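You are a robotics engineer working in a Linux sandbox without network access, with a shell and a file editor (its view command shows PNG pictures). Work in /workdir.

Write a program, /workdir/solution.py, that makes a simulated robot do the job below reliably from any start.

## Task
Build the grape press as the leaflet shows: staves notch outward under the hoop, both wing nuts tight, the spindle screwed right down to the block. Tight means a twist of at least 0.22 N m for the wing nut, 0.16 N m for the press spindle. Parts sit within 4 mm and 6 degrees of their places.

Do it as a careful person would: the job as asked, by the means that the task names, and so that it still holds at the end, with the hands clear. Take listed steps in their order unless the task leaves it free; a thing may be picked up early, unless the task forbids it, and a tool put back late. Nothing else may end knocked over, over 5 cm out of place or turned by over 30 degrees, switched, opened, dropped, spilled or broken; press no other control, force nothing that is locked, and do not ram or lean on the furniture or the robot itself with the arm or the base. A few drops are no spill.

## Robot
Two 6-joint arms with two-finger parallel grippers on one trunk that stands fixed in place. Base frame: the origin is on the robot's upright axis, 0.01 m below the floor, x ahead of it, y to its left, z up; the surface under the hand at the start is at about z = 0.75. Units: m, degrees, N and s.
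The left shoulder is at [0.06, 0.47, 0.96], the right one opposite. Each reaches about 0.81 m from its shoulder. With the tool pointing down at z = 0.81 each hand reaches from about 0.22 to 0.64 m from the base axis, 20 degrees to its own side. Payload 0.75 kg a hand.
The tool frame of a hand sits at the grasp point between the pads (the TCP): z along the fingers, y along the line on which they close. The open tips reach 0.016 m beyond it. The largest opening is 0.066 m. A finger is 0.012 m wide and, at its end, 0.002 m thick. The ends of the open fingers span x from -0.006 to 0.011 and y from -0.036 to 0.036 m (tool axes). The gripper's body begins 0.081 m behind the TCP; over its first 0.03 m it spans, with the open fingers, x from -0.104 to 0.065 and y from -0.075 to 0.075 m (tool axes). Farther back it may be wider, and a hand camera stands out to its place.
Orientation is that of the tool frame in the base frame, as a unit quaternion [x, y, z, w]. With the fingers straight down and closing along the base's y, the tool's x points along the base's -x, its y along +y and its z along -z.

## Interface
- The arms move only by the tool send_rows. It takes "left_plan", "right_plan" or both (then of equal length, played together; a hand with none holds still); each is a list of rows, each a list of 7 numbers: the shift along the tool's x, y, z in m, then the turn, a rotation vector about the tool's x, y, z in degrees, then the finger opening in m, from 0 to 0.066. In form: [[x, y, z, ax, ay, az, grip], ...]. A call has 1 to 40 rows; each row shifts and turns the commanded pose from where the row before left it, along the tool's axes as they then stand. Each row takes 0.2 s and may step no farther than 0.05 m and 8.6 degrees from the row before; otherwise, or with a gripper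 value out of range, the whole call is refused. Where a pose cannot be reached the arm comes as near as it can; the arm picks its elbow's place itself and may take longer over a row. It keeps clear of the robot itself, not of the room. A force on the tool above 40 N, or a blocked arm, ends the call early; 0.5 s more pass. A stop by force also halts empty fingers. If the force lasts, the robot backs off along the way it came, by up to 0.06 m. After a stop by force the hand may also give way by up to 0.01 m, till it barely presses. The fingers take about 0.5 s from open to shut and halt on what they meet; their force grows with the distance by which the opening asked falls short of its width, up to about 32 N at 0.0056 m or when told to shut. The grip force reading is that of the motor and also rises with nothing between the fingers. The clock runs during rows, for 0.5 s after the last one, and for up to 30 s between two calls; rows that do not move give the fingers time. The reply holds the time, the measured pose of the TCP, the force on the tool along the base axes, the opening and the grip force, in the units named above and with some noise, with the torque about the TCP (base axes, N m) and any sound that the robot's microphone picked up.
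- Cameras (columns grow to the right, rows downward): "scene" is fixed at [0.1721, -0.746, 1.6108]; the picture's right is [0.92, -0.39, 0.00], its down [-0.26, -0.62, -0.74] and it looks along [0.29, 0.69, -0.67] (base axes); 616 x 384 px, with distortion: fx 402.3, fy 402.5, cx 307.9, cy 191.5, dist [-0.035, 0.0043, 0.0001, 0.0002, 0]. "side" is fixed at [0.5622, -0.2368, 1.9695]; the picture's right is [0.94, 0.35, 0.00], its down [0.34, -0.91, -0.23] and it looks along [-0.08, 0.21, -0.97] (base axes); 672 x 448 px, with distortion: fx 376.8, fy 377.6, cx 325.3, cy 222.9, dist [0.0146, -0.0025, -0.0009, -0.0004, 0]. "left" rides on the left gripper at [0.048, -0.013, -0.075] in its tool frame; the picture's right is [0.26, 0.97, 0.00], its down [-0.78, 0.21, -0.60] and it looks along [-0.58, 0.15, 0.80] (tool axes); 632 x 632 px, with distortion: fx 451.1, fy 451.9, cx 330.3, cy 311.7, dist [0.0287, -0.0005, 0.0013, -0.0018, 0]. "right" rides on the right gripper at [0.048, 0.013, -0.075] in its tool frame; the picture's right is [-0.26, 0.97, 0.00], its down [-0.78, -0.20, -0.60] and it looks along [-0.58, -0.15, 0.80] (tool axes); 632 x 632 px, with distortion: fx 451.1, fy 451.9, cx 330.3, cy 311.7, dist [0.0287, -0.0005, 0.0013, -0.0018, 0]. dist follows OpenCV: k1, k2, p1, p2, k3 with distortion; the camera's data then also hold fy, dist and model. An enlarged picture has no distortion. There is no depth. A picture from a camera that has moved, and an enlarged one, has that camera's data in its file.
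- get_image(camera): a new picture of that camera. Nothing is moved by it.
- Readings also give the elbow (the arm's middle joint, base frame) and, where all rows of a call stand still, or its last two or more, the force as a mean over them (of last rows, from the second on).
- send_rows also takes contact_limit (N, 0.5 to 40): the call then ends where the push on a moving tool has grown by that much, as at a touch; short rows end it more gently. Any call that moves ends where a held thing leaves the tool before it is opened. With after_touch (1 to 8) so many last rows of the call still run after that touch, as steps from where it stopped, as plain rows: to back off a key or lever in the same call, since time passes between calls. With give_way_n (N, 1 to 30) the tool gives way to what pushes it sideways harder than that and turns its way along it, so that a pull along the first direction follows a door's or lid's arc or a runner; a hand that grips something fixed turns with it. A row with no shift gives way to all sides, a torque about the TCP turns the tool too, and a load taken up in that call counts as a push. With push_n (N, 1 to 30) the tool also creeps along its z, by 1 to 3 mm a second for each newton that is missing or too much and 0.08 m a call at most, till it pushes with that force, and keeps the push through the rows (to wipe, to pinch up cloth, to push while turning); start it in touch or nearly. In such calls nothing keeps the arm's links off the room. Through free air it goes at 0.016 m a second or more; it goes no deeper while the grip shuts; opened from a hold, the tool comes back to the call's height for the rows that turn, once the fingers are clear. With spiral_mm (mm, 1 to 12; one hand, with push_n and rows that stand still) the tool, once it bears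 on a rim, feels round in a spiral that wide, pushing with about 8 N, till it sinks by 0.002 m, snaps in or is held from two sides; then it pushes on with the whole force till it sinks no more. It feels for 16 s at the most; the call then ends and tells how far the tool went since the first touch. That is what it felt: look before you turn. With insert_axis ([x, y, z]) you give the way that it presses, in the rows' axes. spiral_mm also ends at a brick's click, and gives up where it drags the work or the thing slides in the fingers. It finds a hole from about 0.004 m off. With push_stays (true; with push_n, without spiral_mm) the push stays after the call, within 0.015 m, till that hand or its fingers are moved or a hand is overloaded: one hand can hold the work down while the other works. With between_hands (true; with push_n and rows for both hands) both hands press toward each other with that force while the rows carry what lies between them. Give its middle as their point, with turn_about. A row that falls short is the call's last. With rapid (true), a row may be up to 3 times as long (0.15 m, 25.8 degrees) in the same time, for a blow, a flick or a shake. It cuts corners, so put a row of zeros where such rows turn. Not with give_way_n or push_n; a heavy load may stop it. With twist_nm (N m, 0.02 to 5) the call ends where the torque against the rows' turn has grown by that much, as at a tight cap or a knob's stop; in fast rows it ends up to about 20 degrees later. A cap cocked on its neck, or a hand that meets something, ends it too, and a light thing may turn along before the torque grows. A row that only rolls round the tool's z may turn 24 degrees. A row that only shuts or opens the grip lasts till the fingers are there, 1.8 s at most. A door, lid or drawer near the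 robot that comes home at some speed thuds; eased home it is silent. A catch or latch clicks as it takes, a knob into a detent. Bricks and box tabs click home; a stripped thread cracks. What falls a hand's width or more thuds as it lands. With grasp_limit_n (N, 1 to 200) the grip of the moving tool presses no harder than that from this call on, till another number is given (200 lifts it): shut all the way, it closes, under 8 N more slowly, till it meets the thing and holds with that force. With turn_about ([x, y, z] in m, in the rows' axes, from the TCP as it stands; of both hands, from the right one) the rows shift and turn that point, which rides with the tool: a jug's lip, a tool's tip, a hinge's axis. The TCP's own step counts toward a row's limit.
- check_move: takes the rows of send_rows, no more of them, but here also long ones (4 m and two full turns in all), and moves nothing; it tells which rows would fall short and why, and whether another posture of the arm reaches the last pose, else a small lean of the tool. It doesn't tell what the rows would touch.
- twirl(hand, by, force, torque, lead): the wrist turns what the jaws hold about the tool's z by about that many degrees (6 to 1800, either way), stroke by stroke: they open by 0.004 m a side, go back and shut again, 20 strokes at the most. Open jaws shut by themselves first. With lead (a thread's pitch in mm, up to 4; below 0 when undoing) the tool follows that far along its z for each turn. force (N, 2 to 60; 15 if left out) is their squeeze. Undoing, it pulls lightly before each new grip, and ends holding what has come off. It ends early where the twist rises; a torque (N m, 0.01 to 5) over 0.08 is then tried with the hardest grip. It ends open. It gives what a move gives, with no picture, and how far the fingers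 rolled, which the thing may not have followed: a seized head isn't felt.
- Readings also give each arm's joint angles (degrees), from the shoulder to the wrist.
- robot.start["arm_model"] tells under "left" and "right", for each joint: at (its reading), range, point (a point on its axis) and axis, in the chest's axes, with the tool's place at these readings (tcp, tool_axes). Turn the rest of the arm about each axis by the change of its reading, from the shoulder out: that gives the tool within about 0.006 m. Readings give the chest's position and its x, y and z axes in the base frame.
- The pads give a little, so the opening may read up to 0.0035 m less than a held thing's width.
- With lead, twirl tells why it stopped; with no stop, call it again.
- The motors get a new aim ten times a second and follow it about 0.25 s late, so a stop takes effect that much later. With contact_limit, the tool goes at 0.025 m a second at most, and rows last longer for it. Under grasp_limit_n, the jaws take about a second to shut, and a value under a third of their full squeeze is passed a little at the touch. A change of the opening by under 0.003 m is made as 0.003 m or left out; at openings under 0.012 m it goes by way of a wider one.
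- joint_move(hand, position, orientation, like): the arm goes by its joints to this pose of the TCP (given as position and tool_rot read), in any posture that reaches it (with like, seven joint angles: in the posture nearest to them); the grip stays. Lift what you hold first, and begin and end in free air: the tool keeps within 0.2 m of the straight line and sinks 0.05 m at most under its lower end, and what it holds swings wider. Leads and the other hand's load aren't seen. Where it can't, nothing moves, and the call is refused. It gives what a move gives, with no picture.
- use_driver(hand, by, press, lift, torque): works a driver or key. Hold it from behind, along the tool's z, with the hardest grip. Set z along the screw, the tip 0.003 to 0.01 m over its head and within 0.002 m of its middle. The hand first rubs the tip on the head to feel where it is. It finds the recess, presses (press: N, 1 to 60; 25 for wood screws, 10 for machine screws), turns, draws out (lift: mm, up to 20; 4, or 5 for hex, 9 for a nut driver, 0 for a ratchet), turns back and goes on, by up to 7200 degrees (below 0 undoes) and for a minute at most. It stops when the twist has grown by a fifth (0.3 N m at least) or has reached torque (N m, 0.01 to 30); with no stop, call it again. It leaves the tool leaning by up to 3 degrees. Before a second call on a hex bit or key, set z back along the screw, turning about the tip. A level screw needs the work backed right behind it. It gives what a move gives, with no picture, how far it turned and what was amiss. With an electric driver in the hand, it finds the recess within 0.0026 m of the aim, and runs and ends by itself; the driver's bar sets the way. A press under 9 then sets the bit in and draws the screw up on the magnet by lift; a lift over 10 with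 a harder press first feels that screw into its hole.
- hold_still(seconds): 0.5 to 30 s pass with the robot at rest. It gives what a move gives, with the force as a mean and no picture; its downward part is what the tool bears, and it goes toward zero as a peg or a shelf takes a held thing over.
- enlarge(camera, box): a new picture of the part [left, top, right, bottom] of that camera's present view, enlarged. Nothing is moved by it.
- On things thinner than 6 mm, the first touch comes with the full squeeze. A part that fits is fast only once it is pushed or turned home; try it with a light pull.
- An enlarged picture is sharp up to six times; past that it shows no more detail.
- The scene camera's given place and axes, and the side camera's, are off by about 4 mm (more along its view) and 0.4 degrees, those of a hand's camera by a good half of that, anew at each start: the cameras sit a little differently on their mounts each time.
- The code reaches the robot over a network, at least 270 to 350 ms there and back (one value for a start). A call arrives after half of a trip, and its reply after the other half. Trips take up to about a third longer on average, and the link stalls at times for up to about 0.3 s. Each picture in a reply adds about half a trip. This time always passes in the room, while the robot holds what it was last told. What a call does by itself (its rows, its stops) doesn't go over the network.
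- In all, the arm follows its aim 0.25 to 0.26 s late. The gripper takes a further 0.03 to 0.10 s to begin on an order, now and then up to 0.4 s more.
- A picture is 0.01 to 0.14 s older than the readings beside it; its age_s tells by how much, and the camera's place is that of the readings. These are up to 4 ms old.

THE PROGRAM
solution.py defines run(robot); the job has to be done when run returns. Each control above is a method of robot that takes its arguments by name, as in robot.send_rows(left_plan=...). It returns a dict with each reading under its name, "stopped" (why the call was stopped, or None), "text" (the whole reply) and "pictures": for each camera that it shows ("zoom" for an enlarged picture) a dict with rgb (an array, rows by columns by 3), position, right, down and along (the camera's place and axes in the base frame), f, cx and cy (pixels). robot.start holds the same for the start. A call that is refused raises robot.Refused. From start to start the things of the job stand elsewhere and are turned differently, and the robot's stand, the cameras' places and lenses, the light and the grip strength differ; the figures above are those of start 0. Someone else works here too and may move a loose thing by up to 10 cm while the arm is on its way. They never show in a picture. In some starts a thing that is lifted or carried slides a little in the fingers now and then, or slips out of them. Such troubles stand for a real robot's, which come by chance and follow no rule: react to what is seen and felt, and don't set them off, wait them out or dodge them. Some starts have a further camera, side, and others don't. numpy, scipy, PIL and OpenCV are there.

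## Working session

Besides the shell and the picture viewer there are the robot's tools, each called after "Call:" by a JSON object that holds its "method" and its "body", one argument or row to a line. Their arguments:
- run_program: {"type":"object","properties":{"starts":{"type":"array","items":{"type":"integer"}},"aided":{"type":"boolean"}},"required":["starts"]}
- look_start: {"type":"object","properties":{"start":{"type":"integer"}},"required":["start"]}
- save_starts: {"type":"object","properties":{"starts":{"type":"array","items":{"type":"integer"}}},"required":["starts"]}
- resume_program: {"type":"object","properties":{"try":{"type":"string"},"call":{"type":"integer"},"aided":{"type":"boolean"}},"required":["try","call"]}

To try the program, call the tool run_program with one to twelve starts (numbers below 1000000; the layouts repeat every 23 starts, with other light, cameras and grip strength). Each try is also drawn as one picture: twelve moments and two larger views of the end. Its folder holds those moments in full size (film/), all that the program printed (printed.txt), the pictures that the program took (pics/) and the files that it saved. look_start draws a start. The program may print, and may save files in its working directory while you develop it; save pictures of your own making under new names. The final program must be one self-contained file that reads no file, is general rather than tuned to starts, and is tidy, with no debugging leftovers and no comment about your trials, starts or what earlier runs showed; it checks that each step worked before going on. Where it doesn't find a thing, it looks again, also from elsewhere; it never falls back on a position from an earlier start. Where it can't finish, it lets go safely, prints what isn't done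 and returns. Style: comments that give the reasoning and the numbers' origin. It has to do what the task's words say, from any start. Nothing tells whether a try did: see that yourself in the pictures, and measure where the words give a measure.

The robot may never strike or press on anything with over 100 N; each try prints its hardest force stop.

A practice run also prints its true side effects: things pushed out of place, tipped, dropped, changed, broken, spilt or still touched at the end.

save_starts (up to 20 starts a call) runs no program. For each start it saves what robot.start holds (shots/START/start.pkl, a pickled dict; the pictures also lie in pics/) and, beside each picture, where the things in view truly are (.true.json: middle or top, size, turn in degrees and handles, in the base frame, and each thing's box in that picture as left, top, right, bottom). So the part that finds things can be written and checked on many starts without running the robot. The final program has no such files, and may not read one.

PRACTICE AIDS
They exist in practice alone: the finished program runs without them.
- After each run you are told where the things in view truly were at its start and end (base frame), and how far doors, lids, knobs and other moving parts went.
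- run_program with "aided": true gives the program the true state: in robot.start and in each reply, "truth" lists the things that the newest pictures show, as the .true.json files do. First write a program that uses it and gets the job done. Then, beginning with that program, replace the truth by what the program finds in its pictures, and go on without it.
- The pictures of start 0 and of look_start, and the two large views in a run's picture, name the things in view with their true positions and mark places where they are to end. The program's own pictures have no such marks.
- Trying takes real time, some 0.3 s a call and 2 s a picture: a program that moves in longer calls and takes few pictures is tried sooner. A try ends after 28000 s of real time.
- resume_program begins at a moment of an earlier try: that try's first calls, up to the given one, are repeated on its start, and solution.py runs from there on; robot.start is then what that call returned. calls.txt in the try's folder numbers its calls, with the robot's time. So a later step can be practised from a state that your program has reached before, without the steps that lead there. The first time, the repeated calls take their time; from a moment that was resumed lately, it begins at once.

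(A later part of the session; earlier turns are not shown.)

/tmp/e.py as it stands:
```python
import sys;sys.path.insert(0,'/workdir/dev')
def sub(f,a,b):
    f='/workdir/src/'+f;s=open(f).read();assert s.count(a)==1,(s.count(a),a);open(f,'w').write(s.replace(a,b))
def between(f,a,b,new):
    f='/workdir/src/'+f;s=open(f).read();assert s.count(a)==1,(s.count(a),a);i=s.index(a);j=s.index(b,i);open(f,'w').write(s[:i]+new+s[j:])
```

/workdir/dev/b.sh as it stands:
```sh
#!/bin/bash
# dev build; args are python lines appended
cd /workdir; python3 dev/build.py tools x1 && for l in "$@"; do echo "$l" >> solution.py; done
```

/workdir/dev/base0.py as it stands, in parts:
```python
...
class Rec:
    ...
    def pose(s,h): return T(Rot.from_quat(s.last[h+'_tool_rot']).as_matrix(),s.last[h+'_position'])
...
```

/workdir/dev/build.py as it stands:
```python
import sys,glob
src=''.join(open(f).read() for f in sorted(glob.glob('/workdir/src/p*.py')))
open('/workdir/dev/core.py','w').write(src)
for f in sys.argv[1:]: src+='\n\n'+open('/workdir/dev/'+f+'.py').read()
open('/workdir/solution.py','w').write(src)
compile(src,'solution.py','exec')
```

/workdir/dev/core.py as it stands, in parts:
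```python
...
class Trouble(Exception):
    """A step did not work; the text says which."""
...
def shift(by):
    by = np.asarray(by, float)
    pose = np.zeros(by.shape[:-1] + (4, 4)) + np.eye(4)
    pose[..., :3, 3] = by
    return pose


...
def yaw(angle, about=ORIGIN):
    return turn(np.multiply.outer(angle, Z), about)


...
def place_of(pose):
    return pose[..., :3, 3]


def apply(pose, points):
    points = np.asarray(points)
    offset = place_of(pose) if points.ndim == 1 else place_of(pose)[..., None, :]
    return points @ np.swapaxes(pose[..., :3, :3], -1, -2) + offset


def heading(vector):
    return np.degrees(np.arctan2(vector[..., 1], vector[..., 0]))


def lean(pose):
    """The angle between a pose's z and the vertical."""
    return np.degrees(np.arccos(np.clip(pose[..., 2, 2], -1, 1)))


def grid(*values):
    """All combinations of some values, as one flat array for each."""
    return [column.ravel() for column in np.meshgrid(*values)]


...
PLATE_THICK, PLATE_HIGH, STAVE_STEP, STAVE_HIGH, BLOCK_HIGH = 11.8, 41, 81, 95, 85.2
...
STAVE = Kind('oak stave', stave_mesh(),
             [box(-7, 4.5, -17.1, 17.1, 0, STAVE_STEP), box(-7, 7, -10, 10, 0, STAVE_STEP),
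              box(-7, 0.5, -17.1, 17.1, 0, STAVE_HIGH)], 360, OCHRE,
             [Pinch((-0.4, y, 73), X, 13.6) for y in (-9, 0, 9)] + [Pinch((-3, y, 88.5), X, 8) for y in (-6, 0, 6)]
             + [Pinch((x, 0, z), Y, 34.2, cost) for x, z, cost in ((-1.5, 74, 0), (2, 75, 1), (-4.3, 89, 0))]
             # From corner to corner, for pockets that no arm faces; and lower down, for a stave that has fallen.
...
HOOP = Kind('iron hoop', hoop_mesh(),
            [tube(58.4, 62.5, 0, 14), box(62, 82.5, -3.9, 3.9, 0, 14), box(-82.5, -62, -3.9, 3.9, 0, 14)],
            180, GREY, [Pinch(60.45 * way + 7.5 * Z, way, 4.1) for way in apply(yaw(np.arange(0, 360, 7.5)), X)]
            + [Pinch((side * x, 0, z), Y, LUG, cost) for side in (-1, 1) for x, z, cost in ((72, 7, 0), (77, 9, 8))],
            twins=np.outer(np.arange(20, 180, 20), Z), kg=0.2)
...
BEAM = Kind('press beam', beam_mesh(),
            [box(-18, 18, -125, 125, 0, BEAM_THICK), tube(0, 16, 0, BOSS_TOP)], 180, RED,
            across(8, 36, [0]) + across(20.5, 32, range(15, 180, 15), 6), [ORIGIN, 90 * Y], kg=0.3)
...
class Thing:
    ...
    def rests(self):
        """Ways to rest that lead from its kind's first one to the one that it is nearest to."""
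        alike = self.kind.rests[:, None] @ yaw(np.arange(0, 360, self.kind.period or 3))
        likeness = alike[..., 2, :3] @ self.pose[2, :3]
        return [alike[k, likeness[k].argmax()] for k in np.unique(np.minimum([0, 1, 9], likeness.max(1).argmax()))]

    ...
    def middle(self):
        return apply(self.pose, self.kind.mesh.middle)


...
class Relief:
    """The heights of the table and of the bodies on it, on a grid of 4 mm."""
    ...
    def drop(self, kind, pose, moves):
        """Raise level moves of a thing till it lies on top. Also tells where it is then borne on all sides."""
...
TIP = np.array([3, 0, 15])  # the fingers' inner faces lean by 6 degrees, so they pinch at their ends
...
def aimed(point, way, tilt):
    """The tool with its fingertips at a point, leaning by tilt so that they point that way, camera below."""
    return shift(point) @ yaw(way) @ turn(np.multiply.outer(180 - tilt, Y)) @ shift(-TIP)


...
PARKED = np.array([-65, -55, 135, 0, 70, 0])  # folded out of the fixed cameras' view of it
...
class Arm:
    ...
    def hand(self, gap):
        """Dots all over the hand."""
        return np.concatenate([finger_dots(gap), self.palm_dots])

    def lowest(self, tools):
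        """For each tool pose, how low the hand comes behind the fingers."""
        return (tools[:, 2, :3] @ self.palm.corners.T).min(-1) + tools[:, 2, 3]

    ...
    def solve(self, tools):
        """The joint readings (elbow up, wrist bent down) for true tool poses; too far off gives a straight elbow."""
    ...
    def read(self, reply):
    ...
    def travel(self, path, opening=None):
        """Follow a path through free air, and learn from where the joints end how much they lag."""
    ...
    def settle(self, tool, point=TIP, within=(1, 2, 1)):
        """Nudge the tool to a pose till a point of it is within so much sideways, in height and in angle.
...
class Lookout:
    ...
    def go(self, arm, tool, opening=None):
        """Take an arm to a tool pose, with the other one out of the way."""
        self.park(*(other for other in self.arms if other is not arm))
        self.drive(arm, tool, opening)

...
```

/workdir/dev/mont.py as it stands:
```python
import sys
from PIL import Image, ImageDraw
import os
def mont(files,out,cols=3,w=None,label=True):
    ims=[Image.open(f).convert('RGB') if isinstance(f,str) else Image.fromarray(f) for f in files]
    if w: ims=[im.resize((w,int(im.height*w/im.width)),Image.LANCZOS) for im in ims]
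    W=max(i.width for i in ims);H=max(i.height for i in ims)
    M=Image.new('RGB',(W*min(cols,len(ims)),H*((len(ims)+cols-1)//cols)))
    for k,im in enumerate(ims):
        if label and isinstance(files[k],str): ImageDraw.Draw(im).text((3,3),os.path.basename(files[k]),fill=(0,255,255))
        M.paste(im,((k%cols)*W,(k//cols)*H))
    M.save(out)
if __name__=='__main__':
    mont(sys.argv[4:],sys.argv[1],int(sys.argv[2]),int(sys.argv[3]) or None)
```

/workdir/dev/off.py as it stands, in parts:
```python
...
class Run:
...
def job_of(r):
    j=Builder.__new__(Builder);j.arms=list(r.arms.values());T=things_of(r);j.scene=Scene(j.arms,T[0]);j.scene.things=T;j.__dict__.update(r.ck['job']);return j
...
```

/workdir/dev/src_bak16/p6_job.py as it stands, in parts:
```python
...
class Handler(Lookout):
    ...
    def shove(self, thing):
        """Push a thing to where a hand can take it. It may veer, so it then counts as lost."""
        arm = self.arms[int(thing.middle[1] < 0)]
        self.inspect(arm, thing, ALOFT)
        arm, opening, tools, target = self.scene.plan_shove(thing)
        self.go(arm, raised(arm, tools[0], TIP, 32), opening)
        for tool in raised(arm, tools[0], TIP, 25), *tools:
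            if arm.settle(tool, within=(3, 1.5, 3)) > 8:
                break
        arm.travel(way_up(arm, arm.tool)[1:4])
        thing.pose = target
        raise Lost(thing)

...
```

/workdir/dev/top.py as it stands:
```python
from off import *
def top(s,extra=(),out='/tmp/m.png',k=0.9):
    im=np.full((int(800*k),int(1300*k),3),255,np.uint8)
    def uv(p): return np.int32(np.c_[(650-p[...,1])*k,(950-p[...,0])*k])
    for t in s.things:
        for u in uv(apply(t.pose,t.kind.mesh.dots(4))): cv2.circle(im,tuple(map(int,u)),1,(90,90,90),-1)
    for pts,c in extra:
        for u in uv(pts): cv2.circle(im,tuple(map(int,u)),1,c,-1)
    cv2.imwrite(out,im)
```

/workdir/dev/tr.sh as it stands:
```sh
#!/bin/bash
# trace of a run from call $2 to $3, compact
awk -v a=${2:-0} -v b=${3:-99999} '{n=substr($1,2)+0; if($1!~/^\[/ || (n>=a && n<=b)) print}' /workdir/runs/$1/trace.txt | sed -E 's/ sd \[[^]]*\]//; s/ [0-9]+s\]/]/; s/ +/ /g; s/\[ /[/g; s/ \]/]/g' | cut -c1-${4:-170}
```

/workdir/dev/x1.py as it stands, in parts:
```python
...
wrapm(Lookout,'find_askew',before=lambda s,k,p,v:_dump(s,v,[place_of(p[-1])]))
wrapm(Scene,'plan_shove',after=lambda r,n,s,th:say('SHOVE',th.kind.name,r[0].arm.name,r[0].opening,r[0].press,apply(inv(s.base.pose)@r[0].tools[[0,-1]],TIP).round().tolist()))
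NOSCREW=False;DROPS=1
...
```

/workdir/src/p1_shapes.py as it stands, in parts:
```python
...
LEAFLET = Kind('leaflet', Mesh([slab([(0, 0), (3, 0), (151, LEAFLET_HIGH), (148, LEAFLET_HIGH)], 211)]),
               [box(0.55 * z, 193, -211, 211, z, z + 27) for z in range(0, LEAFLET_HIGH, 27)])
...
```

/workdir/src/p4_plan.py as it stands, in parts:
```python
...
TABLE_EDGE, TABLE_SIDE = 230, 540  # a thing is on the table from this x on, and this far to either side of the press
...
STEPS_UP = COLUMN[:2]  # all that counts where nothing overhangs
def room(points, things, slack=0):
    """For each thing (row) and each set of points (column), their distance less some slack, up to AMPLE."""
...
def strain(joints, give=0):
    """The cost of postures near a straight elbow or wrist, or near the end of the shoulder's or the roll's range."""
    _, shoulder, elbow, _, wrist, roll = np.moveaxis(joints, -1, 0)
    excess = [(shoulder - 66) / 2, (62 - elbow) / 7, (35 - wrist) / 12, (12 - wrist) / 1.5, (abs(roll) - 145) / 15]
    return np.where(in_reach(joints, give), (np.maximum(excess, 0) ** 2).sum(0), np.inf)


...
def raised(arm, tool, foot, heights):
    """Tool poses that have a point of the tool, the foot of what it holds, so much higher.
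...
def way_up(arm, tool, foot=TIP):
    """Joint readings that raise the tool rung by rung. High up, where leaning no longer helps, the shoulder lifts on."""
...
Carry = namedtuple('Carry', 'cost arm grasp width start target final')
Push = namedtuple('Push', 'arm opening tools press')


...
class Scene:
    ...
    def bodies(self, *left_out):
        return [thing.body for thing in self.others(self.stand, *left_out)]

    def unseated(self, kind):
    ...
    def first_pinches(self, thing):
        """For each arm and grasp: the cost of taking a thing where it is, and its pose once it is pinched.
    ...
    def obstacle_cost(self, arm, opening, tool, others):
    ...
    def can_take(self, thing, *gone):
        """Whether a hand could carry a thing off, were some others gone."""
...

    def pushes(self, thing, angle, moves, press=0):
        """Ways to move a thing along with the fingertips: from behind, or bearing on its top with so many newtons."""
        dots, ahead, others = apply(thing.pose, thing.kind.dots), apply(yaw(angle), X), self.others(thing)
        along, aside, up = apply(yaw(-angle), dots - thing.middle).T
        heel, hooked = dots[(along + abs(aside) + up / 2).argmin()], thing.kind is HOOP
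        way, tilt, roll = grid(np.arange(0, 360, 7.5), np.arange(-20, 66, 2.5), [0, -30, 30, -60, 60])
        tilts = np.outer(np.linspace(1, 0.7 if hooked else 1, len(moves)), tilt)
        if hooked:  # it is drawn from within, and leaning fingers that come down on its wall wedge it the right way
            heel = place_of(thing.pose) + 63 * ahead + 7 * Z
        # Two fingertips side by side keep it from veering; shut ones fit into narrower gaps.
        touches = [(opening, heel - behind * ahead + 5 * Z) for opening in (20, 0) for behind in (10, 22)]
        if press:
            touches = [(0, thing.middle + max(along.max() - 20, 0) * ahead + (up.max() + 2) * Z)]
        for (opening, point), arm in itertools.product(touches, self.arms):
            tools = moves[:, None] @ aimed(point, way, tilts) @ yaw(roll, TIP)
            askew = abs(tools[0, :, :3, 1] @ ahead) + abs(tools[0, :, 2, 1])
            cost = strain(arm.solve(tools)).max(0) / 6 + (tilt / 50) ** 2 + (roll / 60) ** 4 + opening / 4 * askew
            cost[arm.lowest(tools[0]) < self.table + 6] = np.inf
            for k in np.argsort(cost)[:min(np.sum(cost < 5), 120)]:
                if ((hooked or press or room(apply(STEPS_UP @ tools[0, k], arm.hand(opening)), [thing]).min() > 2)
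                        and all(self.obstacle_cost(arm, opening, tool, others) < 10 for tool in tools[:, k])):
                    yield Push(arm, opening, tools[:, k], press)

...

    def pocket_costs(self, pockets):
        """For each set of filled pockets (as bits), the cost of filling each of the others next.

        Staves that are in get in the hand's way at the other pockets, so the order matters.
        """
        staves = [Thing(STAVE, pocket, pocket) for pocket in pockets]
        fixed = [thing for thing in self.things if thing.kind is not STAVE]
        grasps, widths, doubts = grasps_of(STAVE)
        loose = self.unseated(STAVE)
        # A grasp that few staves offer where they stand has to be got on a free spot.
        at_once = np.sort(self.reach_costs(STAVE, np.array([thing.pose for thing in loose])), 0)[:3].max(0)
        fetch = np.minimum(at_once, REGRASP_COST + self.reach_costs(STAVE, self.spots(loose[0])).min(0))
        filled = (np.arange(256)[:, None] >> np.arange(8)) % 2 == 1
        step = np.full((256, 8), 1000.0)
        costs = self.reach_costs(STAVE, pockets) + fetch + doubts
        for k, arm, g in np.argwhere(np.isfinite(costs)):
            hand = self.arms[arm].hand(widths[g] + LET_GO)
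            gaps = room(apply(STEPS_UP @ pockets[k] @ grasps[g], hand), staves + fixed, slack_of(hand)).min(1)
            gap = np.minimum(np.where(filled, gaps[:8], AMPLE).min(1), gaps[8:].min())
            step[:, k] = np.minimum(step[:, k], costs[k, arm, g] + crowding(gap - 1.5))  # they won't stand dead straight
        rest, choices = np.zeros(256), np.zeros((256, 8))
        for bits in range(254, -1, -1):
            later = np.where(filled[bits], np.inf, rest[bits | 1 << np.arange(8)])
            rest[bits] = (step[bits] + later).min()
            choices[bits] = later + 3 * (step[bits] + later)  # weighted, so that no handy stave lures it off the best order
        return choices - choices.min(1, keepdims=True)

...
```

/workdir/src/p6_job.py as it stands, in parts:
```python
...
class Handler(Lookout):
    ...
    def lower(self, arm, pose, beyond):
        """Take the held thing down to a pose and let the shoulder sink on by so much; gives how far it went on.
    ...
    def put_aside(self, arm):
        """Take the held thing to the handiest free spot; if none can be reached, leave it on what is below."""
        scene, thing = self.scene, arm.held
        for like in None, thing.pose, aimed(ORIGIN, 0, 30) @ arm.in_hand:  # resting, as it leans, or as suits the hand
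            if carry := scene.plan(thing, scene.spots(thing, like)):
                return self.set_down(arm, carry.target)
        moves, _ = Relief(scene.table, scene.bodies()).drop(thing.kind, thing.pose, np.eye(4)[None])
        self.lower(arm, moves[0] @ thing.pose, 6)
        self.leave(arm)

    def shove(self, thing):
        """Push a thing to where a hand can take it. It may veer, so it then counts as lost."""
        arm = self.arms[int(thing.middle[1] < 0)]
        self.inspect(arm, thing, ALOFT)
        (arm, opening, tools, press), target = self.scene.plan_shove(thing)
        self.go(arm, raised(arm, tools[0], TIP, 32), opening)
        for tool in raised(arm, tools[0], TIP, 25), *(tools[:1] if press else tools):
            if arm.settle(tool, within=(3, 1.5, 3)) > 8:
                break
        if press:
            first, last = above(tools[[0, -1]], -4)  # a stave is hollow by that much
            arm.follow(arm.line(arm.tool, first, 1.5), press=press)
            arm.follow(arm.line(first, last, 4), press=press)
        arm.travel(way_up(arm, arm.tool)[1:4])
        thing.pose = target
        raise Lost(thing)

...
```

```bash
cd /workdir; python3 - <<'E'
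exec(open('/tmp/e.py').read())
between('p4_plan.py','    def pushes(self, thing, angle, moves, press=0):','    def pocket_costs','''    def pushes(self, thing, point, moves):
        """Ways to push a thing at one of its points: the arm, the fingers' opening, and a tool pose for each move."""
        angle = heading(apply(moves[1], point) - point)
        dots, ahead, others = apply(thing.pose, thing.kind.dots), apply(yaw(angle), X), self.others(thing)
        along, aside, up = apply(yaw(-angle), dots - point).T
        heel, hooked = dots[(along + abs(aside) + up / 2).argmin()], thing.kind is HOOP
        way, tilt, roll = grid(np.arange(0, 360, 7.5), np.arange(-20, 66, 2.5), [0, -30, 30, -60, 60])
        tilts = np.outer(np.linspace(1, 0.7 if hooked else 1, len(moves)), tilt)
        if hooked:  # it is drawn from within, and leaning fingers that come down on its wall wedge it the right way
            heel = place_of(thing.pose) + 63 * ahead + 7 * Z
        # Two fingertips side by side keep it from veering; shut ones fit into narrower gaps.
        for opening, behind, arm in itertools.product((20, 0), (10, 22), self.arms):
            tools = moves[:, None] @ aimed(heel - behind * ahead + 5 * Z, way, tilts) @ yaw(roll, TIP)
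            askew = abs(tools[0, :, :3, 1] @ ahead) + abs(tools[0, :, 2, 1])
            cost = strain(arm.solve(tools)).max(0) / 6 + (tilt / 50) ** 2 + (roll / 60) ** 4 + opening / 4 * askew
            cost[arm.lowest(tools[0]) < self.table + 6] = np.inf
            for k in np.argsort(cost)[:min(np.sum(cost < 5), 120)]:
                if ((hooked or room(apply(STEPS_UP @ tools[0, k], arm.hand(opening)), [thing]).min() > 2)
                        and all(self.obstacle_cost(arm, opening, tool, others) < 10 for tool in tools[:, k])):
                    yield arm, opening, tools[:, k]

    def plan_shove(self, thing):
        """A short push, best towards the robot, after which a hand can take a thing; and its pose then."""
        if thing.kind is BEAM and abs(lean(thing.pose) - 90) < 30:  # pushed near its top edge, it falls flat
            steps = apply(yaw(heading(-thing.pose[:3, 2])), [(0, 0, 22), (20, 0, 24), (50, 0, 26)])
            for push in self.pushes(thing, thing.middle, shift(steps)):
                return *push, thing.pose
        relief, handy = Relief(self.table, self.bodies(thing)), [350, np.clip(thing.middle[1], -300, 300), self.table]
        shoves = [(thing.middle, shift(np.outer(np.arange(count) * 20, apply(yaw(angle), X))))
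                  for count in (4, 6, 8) for angle in range(0, 360, 15)]
        shoves.sort(key=lambda shove: norm(apply(shove[1][-2], thing.middle) - handy) + 22 * len(shove[1]))
        if thing.kind is STAVE and lean(thing.pose) > 70:  # pushed near one end, it swivels about a point near the other
            shoves += [(end, yaw(np.arange(count) * step, pivot)) for count in (4, 6) for step in (-17, 17)
                       for end, pivot in itertools.permutations(apply(thing.pose, [14 * Z, (STAVE_HIGH - 14) * Z]))]
        for point, moves in shoves:
            poses = relief.drop(thing.kind, thing.pose, moves[:-1])[0] @ thing.pose
            ends = apply(poses[[0, -1]], thing.kind.dots)[..., 0].min(1)
            # It must not run into anything, nor get near the table's edge.
            if np.diff(poses[:, 2, 3]).max() < 3 and ends[1] > min(ends[0], TABLE_EDGE + 20):
                push = next(self.pushes(thing, point, moves), None)
                if push and self.can_take(Thing(thing.kind, poses[-1]), thing):
                    return *push, poses[-1]
        raise Trouble(f'no hand can get at the {thing.kind.name}')

''')
sub('p4_plan.py',"Push = namedtuple('Push', 'arm opening tools press')\n",'')
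between('p6_job.py','        (arm, opening, tools, press), target','        thing.pose = target','''        arm, opening, tools, target = self.scene.plan_shove(thing)
        self.go(arm, raised(arm, tools[0], TIP, 32), opening)
        for tool in raised(arm, tools[0], TIP, 25), *tools:
            if arm.settle(tool, within=(3, 1.5, 3)) > 8:
                break
        arm.travel(way_up(arm, arm.tool)[1:4])
''')
E
sed -i "s/r\[0\].arm.name,r\[0\].opening,r\[0\].press,apply(inv(s.base.pose)@r\[0\].tools/r[0].name,r[1],apply(inv(s.base.pose)@r[2]/" dev/x1.py
python3 dev/build.py; cat > dev/t1.py <<'E'
from off import *
r=Run('064_start79',496);j=job_of(r);s=j.scene
for a in j.arms: a.joints=PARKED+0.
th=s.unseated(STAVE)[0];t=time.time()
_p=s.pushes
def pushes(th,point,moves):
    if np.allclose(point,th.middle): return iter([])
    r=next(_p(th,point,moves),None);print(apply(inv(s.base.pose),[point,apply(moves[-1],point)]).round().tolist(),r and r[0].solve(r[2][0]));return iter([r] if r else [])
s.pushes=pushes
a,o,tools,T=s.plan_shove(th);print(time.time()-t,a.name,o,apply(inv(s.base.pose)@tools,TIP),a.solve(tools));print(inv(s.base.pose)@T)
E
timeout 300 dev/py t1.py
```

```text
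Traceback (most recent call last):
  File "/workdir/dev/t1.py", line 10, in <module>
    a,o,tools,T=s.plan_shove(th);print(time.time()-t,a.name,o,apply(inv(s.base.pose)@tools,TIP),a.solve(tools));print(inv(s.base.pose)@T)
                ~~~~~~~~~~~~^^^^
  File "/workdir/dev/core.py", line 1423, in plan_shove
    raise Trouble(f'no hand can get at the {thing.kind.name}')
core.Trouble: no hand can get at the oak stave
```

```bash
cd /workdir; grep -n "class Relief" -A42 src/p2_vision.py; grep -n "def yaw" -A4 src/p1_shapes.py; grep -n "def turn" -A8 src/p1_shapes.py
```

```text
246:class Relief:
247-    """The heights of the table and of the bodies on it, on a grid of 4 mm."""
248-
249-    def __init__(self, table, bodies):
250-        self.tops = np.full((300, 400), table, np.float32)
251-        for mesh, pose in bodies:
252-            dots = apply(pose, mesh.dots(3))
253-            np.maximum.at(self.tops.ravel(), self.cells(dots) % self.tops.size, dots[:, 2])
254-        self.near = cv2.dilate(self.tops, np.ones((5, 5)))
255-
256-    @staticmethod
257-    def cells(points):
258-        return np.int32(points[..., 0] / 4) * 400 + np.int32(points[..., 1] / 4 + 200)
259-
260-    def drop(self, kind, pose, moves):
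261-        """Raise level moves of a thing till it lies on top. Also tells where it is then borne on all sides."""
262-        # Its core, a cell within its faces, gets into every nook that the thing itself does.
263-        dots = np.float32(apply(pose, kind.dots - 4 * (kind.dots - kind.mesh.middle) / kind.mesh.half))
264-        cells = self.cells(dots + np.float32(place_of(moves))[:, None])
265-        rises = (self.tops.take(cells, mode='wrap') - dots[:, 2]).max(1)
266-        touching = self.near.take(cells, mode='wrap') - dots[:, 2] > rises[:, None] - 7
267-        sides = (dots - dots.mean(0)) @ apply(yaw(np.arange(0, 360, 30)), X).T > -2
268-        return shift(np.outer(rises + 4, Z)) @ moves, (np.float32(touching) @ sides).all(1)
269-
270-
271-def hunches(views, kind, rests, centres, relief):
272-    """Poses in which a thing may lie on the squares of table round some centres, the likeliest first.
273-
274-    relief: what it may lie on; None for the bare table.
275-    """
276-    found = []
277-    for centre, rest in itertools.product(centres, rests):
278-        size = norm(apply(rest, kind.mesh.corners)[:, :2], axis=1).max()
279-        n = int(SQUARE / (3.5 + size / 25))
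280-        steps = shift(np.c_[(np.indices((n, n)).reshape(2, -1).T + 0.5 - n / 2) * SQUARE / n, np.zeros(n * n)])
281-        probes = centre + place_of(steps[::7]) + apply(rest, kind.mesh.middle)
282-        scales = {view: view.f / norm(centre - place_of(view.pose)) for view in views}  # pixels to the mm
283-        seeing = [view for view in views if scales[view] > 0.5 and view.shows(view.project(probes)).any()]
284-        period = kind.period if lean(rest) < 1 else 360
285-        for angle in np.linspace(0, period, int(np.radians(period) * size * n / SQUARE / 1.6) + 1, endpoint=False):
286-            pose = shift(centre) @ yaw(angle) @ rest
287-            moves, borne = relief.drop(kind, pose, steps) if relief else (steps, np.ones(n * n, bool))
288-            if not borne.any():
65:def yaw(angle, about=ORIGIN):
66-    return turn(np.multiply.outer(angle, Z), about)
67-
68-
69-def twist(six):
56:def turn(by, about=ORIGIN):
57-    """The pose that turns by a rotation vector about a point."""
58-    by = np.asarray(by, float)
59-    rot = Rotation.from_rotvec(by.reshape(-1, 3), degrees=True).as_matrix().reshape(by.shape + (3,))
60-    pose = shift(about - rot @ about)
61-    pose[..., :3, :3] = rot
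62-    return pose
63-
64-
```

```bash
cd /workdir; python3 - <<'E'
exec(open('/tmp/e.py').read())
sub('p2_vision.py','''(np.float32(touching) @ sides).all(1)
''','''(np.float32(touching) @ sides).all(1)

    def landing(self, kind, pose):
        return self.drop(kind, pose, np.eye(4)[None])[0][0] @ pose
''')
sub('p2_vision.py','Raise level moves of','Raise level shifts of')
sub('p4_plan.py','poses = relief.drop(thing.kind, thing.pose, moves[:-1])[0] @ thing.pose','poses = np.array([relief.landing(thing.kind, pose) for pose in moves[:-1] @ thing.pose])')
sub('p6_job.py','''        moves, _ = Relief(scene.table, scene.bodies()).drop(thing.kind, thing.pose, np.eye(4)[None])
        self.lower(arm, moves[0] @ thing.pose, 6)
''','''        self.lower(arm, Relief(scene.table, scene.bodies()).landing(thing.kind, thing.pose), 6)
''')
E
python3 dev/build.py; timeout 300 dev/py t1.py
```

```text
[[158.0, 31.0, 7.0], [105.0, 54.0, 7.0]] None
[[156.0, 98.0, 7.0], [209.0, 75.0, 7.0]] None
[[158.0, 31.0, 7.0], [209.0, 57.0, 7.0]] None
[[156.0, 98.0, 7.0], [104.0, 71.0, 7.0]] NoneTraceback (most recent call last):
  File "/workdir/dev/t1.py", line 10, in <module>
    a,o,tools,T=s.plan_shove(th);print(time.time()-t,a.name,o,apply(inv(s.base.pose)@tools,TIP),a.solve(tools));print(inv(s.base.pose)@T)
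                ~~~~~~~~~~~~^^^^
  File "/workdir/dev/core.py", line 1426, in plan_shove
    raise Trouble(f'no hand can get at the {thing.kind.name}')
core.Trouble: no hand can get at the oak stave
```

```bash
cd /workdir; cat > dev/t1.py <<'E'
from off import *
r=Run('064_start79',496);j=job_of(r);s=j.scene
for a in j.arms: a.joints=PARKED+0.
th=s.unseated(STAVE)[0];t=time.time()
pivot,end=apply(th.pose,[14*Z,85*Z])
for ang in (15,30,45):
    moves=yaw(np.linspace(0,ang,3),pivot);r=next(s.pushes(th,end,moves),None)
    print(ang,apply(inv(s.base.pose)@moves[-1],end),r and r[0].solve(r[2][[0,-1]]),s.can_take(Thing(STAVE,moves[-1]@th.pose),th))
for d in ((0,20),(0,40),(-20,0),(-20,20),(0,60)):
    print(d,s.can_take(Thing(STAVE,shift([*d,0])@th.pose),th))
E
timeout 300 dev/py t1.py
```

```text
15 [137.16  98.49   6.7 ] [[ 23.56  67.13  46.31  31.    19.94  28.85]
 [ 27.93  60.67  59.87 -17.32  11.24  88.19]] True
30 [120.32  90.77   6.7 ] None False
45 [106.04  78.94   6.7 ] None False
(0, 20) False
(0, 40) True
(-20, 0) False
(-20, 20) False
(0, 60) True
```

```bash
cd /workdir; python3 - <<'E'
exec(open('/tmp/e.py').read())
sub('p4_plan.py','for count in (4, 6) for step in (-17, 17)','for count in (8, 6, 4) for step in (-7.5, 7.5)')
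sub('p4_plan.py','[14 * Z, (STAVE_HIGH - 14) * Z]','[10 * Z, (STAVE_HIGH - 10) * Z]')
E
python3 dev/build.py; cat > dev/t1.py <<'E'
from off import *
r=Run('064_start79',496);j=job_of(r);s=j.scene
for a in j.arms: a.joints=PARKED+0.
th=s.unseated(STAVE)[0];t=time.time()
a,o,tools,T=s.plan_shove(th);print(time.time()-t,a.name,o,apply(inv(s.base.pose)@tools,TIP),a.solve(tools));print(inv(s.base.pose)@T)
E
timeout 300 dev/py t1.py
```

```text
Traceback (most recent call last):
  File "/workdir/dev/t1.py", line 5, in <module>
    a,o,tools,T=s.plan_shove(th);print(time.time()-t,a.name,o,apply(inv(s.base.pose)@tools,TIP),a.solve(tools));print(inv(s.base.pose)@T)
                ~~~~~~~~~~~~^^^^
  File "/workdir/dev/core.py", line 1426, in plan_shove
    raise Trouble(f'no hand can get at the {thing.kind.name}')
core.Trouble: no hand can get at the oak stave
```

```bash
cd /workdir; for r in $(ls -d runs/0{43,44,45,50,55,59,61,62,64}_* | xargs -n1 basename); do grep -hE "gave up|Stopped|not clear" runs/$r/printed.txt | head -1 | cut -c1-80 | sed "s/^/$r /"; done; echo; for r in $(ls -d runs/0{55,59,61,62,64}_* | xargs -n1 basename); do dev/tr.sh $r 0 99999 200 | grep -A3 "LOST oak.*'send'" | grep -E "LOST|FOUND" | sed -E "s/\(\[.*//; s/oak stave//; s/'travel.*//; s/^\[[0-9]+\]//; s/\.[0-9]//g; s/'//g" | tr '\n' ' ' | sed 's/ LOST/\nLOST/g' ; done | grep . | cut -c1-120
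```

```text
043_start19 gave up 977 no hand can get at the wing nut
043_start21 Stopped: no hand can get at the press beam. Not done: the beam, the wing nuts, t
043_start23 Stopped: no hand can get at the press beam. Not done: the beam, the wing nuts, t
043_start7 gave up 1014 dev: not found on the table
044_start29 gave up 767 no hand can carry the iron hoop from where it is
045_start39 gave up 540 no hand can get at the oak stave
045_start99 gave up 544 no hand can get at the oak stave
050_start34 gave up 650 no hand can get at the oak stave
050_start42 Stopped: no hand can get at the press beam. Not done: the beam, the wing nuts, t
055_start48 gave up 434 dev: not found on the table
055_start52 gave up 631 the left arm keeps being stopped (stopped in row 6 (left hand): the 
061_start64 gave up 1098 dev: not found on the table
062_start74 gave up 429 dev: not found on the table
062_start75 gave up 644 the right arm keeps being stopped (stopped in row 23 (right hand): t
064_start79 gave up 496 no hand can get at the oak stave
064_start80 Stopped: the right arm keeps being stopped (stopped in row 3 (right hand): the f

LOST  [-206 93 159 1 100] [put, hover, drive,  
LOST  [-46 342 44 0 179] [fetch, take,   FOUND  [-45. 350 -0 0 179]  
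LOST  [-46 351 43 0 -179] [fetch, take,   FOUND  [-44 365 -0 0 179]  
LOST  [-93 193 50 1 -120] [fetch, take,   FOUND  [-92 196. -0 0. -120]  
LOST  [-92 194 45 0 -120] [fetch, take,   FOUND  [-112 200 6 70. 177.]  
LOST  [84 424 49 0 25] [fetch, take,   FOUND  [86. 465 7 90 31]  
LOST  [46 211 47 0 0.] [fetch, take,   FOUND  [44 213. -0 0 179]  
LOST  [-45 275 42 0 179] [fetch, take,  
LOST  [55. -1 85 0 -0] [put, bring, settle,  
```

```bash
cd /workdir; python3 - <<'E'
exec(open('/tmp/e.py').read())
sub('p4_plan.py','for count in (8, 6, 4) for step in (-7.5, 7.5)','for count in (10, 7, 4) for step in (-5.5, 5.5)')
E
python3 dev/build.py; cat > dev/t2.py <<'E'
from top import *
r=Run('064_start79',496);j=job_of(r);s=j.scene
for a in j.arms: a.joints=PARKED+0.
th=s.unseated(STAVE)[0];rng=np.random.default_rng(int(sys.argv[1]));t0=time.time();n=0
rel=Relief(s.table,s.bodies(th))
while time.time()-t0<200:
    if n or sys.argv[1]!='1':
        p=s.base.pose@shift([rng.uniform(-150,200),rng.uniform(-220,220),0])@yaw(rng.uniform(0,360))@STAVE.rests[rng.integers(1,3)]
        if room(apply(p,STAVE.dots)[None],s.others(th)).min()<1: continue
        th.pose=p
    n+=1
    if s.can_take(th): continue
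    try: a,o,tools,T=s.plan_shove(th);res='swivel' if abs(heading((T@inv(th.pose))[:3,0]))>1 else 'shift'
    except Trouble: res='NONE'
    print(n,apply(inv(s.base.pose),th.middle)[:2].round(),round(heading((inv(s.base.pose)@th.pose)[:3,2])),res,flush=True)
print(n)
E
timeout 330 dev/py t2.py 1 > /tmp/a1 & timeout 330 dev/py t2.py 2 > /tmp/a2; wait; cat /tmp/a1 /tmp/a2
```

```text
1 [157.  65.] 92 NONE
8 [  56. -209.] 62 NONE
10 [154.  58.] 112 NONE
17 [129.  75.] -56 NONE
18 [-117.   44.] -86 shift
22 [156. -36.] 30 NONE
22
2 [173. -13.] 70 NONE
4 [140.  -1.] -111 NONE
6 [142. -51.] -9 NONE
14 [138.  21.] 105 NONE
19 [186.  93.] -94 NONE
20 [ 190. -102.] 93 NONE
26 [130.  51.] -78 NONE
26
```

```bash
cd /workdir; python3 - <<'E'
exec(open('/tmp/e.py').read())
old=open('/workdir/dev/src_bak16/p4_plan.py').read()
between('p4_plan.py','    def pushes(self','    def pocket_costs',old[old.index('    def pushes(self'):old.index('    def pocket_costs')])
import shutil;shutil.copy('/workdir/dev/src_bak16/p2_vision.py','/workdir/src/p2_vision.py')
sub('p6_job.py','''        self.lower(arm, Relief(scene.table, scene.bodies()).landing(thing.kind, thing.pose), 6)
''','''        moves, _ = Relief(scene.table, scene.bodies()).drop(thing.kind, thing.pose, np.eye(4)[None])
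        self.lower(arm, moves[0] @ thing.pose, 6)
''')
E
python3 dev/build.py; grep -n "^STAVE = " -A8 src/p1_shapes.py; grep -n "def across" -B6 -A6 src/p1_shapes.py; cat > dev/t2.py <<'E'
from top import *
r=Run('064_start79',496);j=job_of(r);s=j.scene
for a in j.arms: a.joints=PARKED+0.
th=s.unseated(STAVE)[0];S=[t for t in s.things if t.kind is STAVE and t is not th];L=s.unseated(LEAFLET)
for x,y,h in [(157,65,92),(154,58,112),(129,75,-56),(156,-36,30),(173,-13,70),(140,-1,-111),(142,-51,-9),(138,21,105),(186,93,-94),(130,51,-78),(56,-209,62)]:
    p=STAVE.rests[1];p=yaw(h-heading(p[:3,2]))@p;p=shift([x,y,0]-apply(p,STAVE.mesh.middle)*[1,1,0])@p;th.pose=s.base.pose@p
    c=s.first_pinches(th)[0]
    print(x,y,h,np.isfinite(c).sum(1),c.min().round(1),s.can_take(th),s.can_take(th,*S),s.can_take(th,*L),s.can_take(th,*S,*L))
E
timeout 330 dev/py t2.py
```

```text
318:STAVE = Kind('oak stave', stave_mesh(),
319-             [box(-7, 4.5, -17.1, 17.1, 0, STAVE_STEP), box(-7, 7, -10, 10, 0, STAVE_STEP),
320-              box(-7, 0.5, -17.1, 17.1, 0, STAVE_HIGH)], 360, OCHRE,
321-             [Pinch((-0.4, y, 73), X, 13.6) for y in (-9, 0, 9)] + [Pinch((-3, y, 88.5), X, 8) for y in (-6, 0, 6)]
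322-             + [Pinch((x, 0, z), Y, 34.2, cost) for x, z, cost in ((-1.5, 74, 0), (2, 75, 1), (-4.3, 89, 0))]
323-             # From corner to corner, for pockets that no arm faces; and lower down, for a stave that has fallen.
324-             + [Pinch((-1.3, 0, 71), apply(yaw(angle), Y), 36, 8, 7) for angle in (-19, 19)]
325-             + [Pinch((-1.5, y, z), line, width, 4) for z in (12, 35, 58)
326-                for y, line, width in ((0, Y, 34.2), (-9, X, 13.6), (9, X, 13.6))],
296-
297-# The point between the fingertips, the line on which they close, the width there, how much less
298-# firm it is (as a cost for planning), and how far the fingertips go past the point.
299-Pinch = namedtuple('Pinch', 'point line width cost bite', defaults=(0, 0))
300-
301-
302:def across(height, width, angles, cost=0):
303-    """Pinches across the z axis."""
304-    return [Pinch(height * Z, apply(yaw(angle), X), width, cost) for angle in angles]
305-
306-
307-PALE, OCHRE, RED, GREY = (-2, 2, 2), (0, 7, -7), (3, -3, 0), (-3, -0.5, 3)
308-BASE = Kind('press base', base_mesh(),
157 65 92 [19  0] 18.1 False False True True
154 58 112 [42  0] 3.4 False False True True
129 75 -56 [47  0] 0.0 False False False False
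156 -36 30 [0 5] 3.3 False False False False
173 -13 70 [0 0] inf False False False False
140 -1 -111 [0 4] 15.7 False False False False
142 -51 -9 [2 7] 16.3 False False False False
138 21 105 [38  0] 5.4 False False False False
186 93 -94 [0 0] inf False False False False
130 51 -78 [29  0] 12.1 False False False False
56 -209 62 [  0 149] 0.0 False False False False
```

```bash
cd /workdir; dev/b.sh "HASTY=False" "SKIP=True" "NOSIDE=.3"; df -h /workdir | tail -1
```

```text
/dev/vda        252G  6.6G   75G   9% /
```

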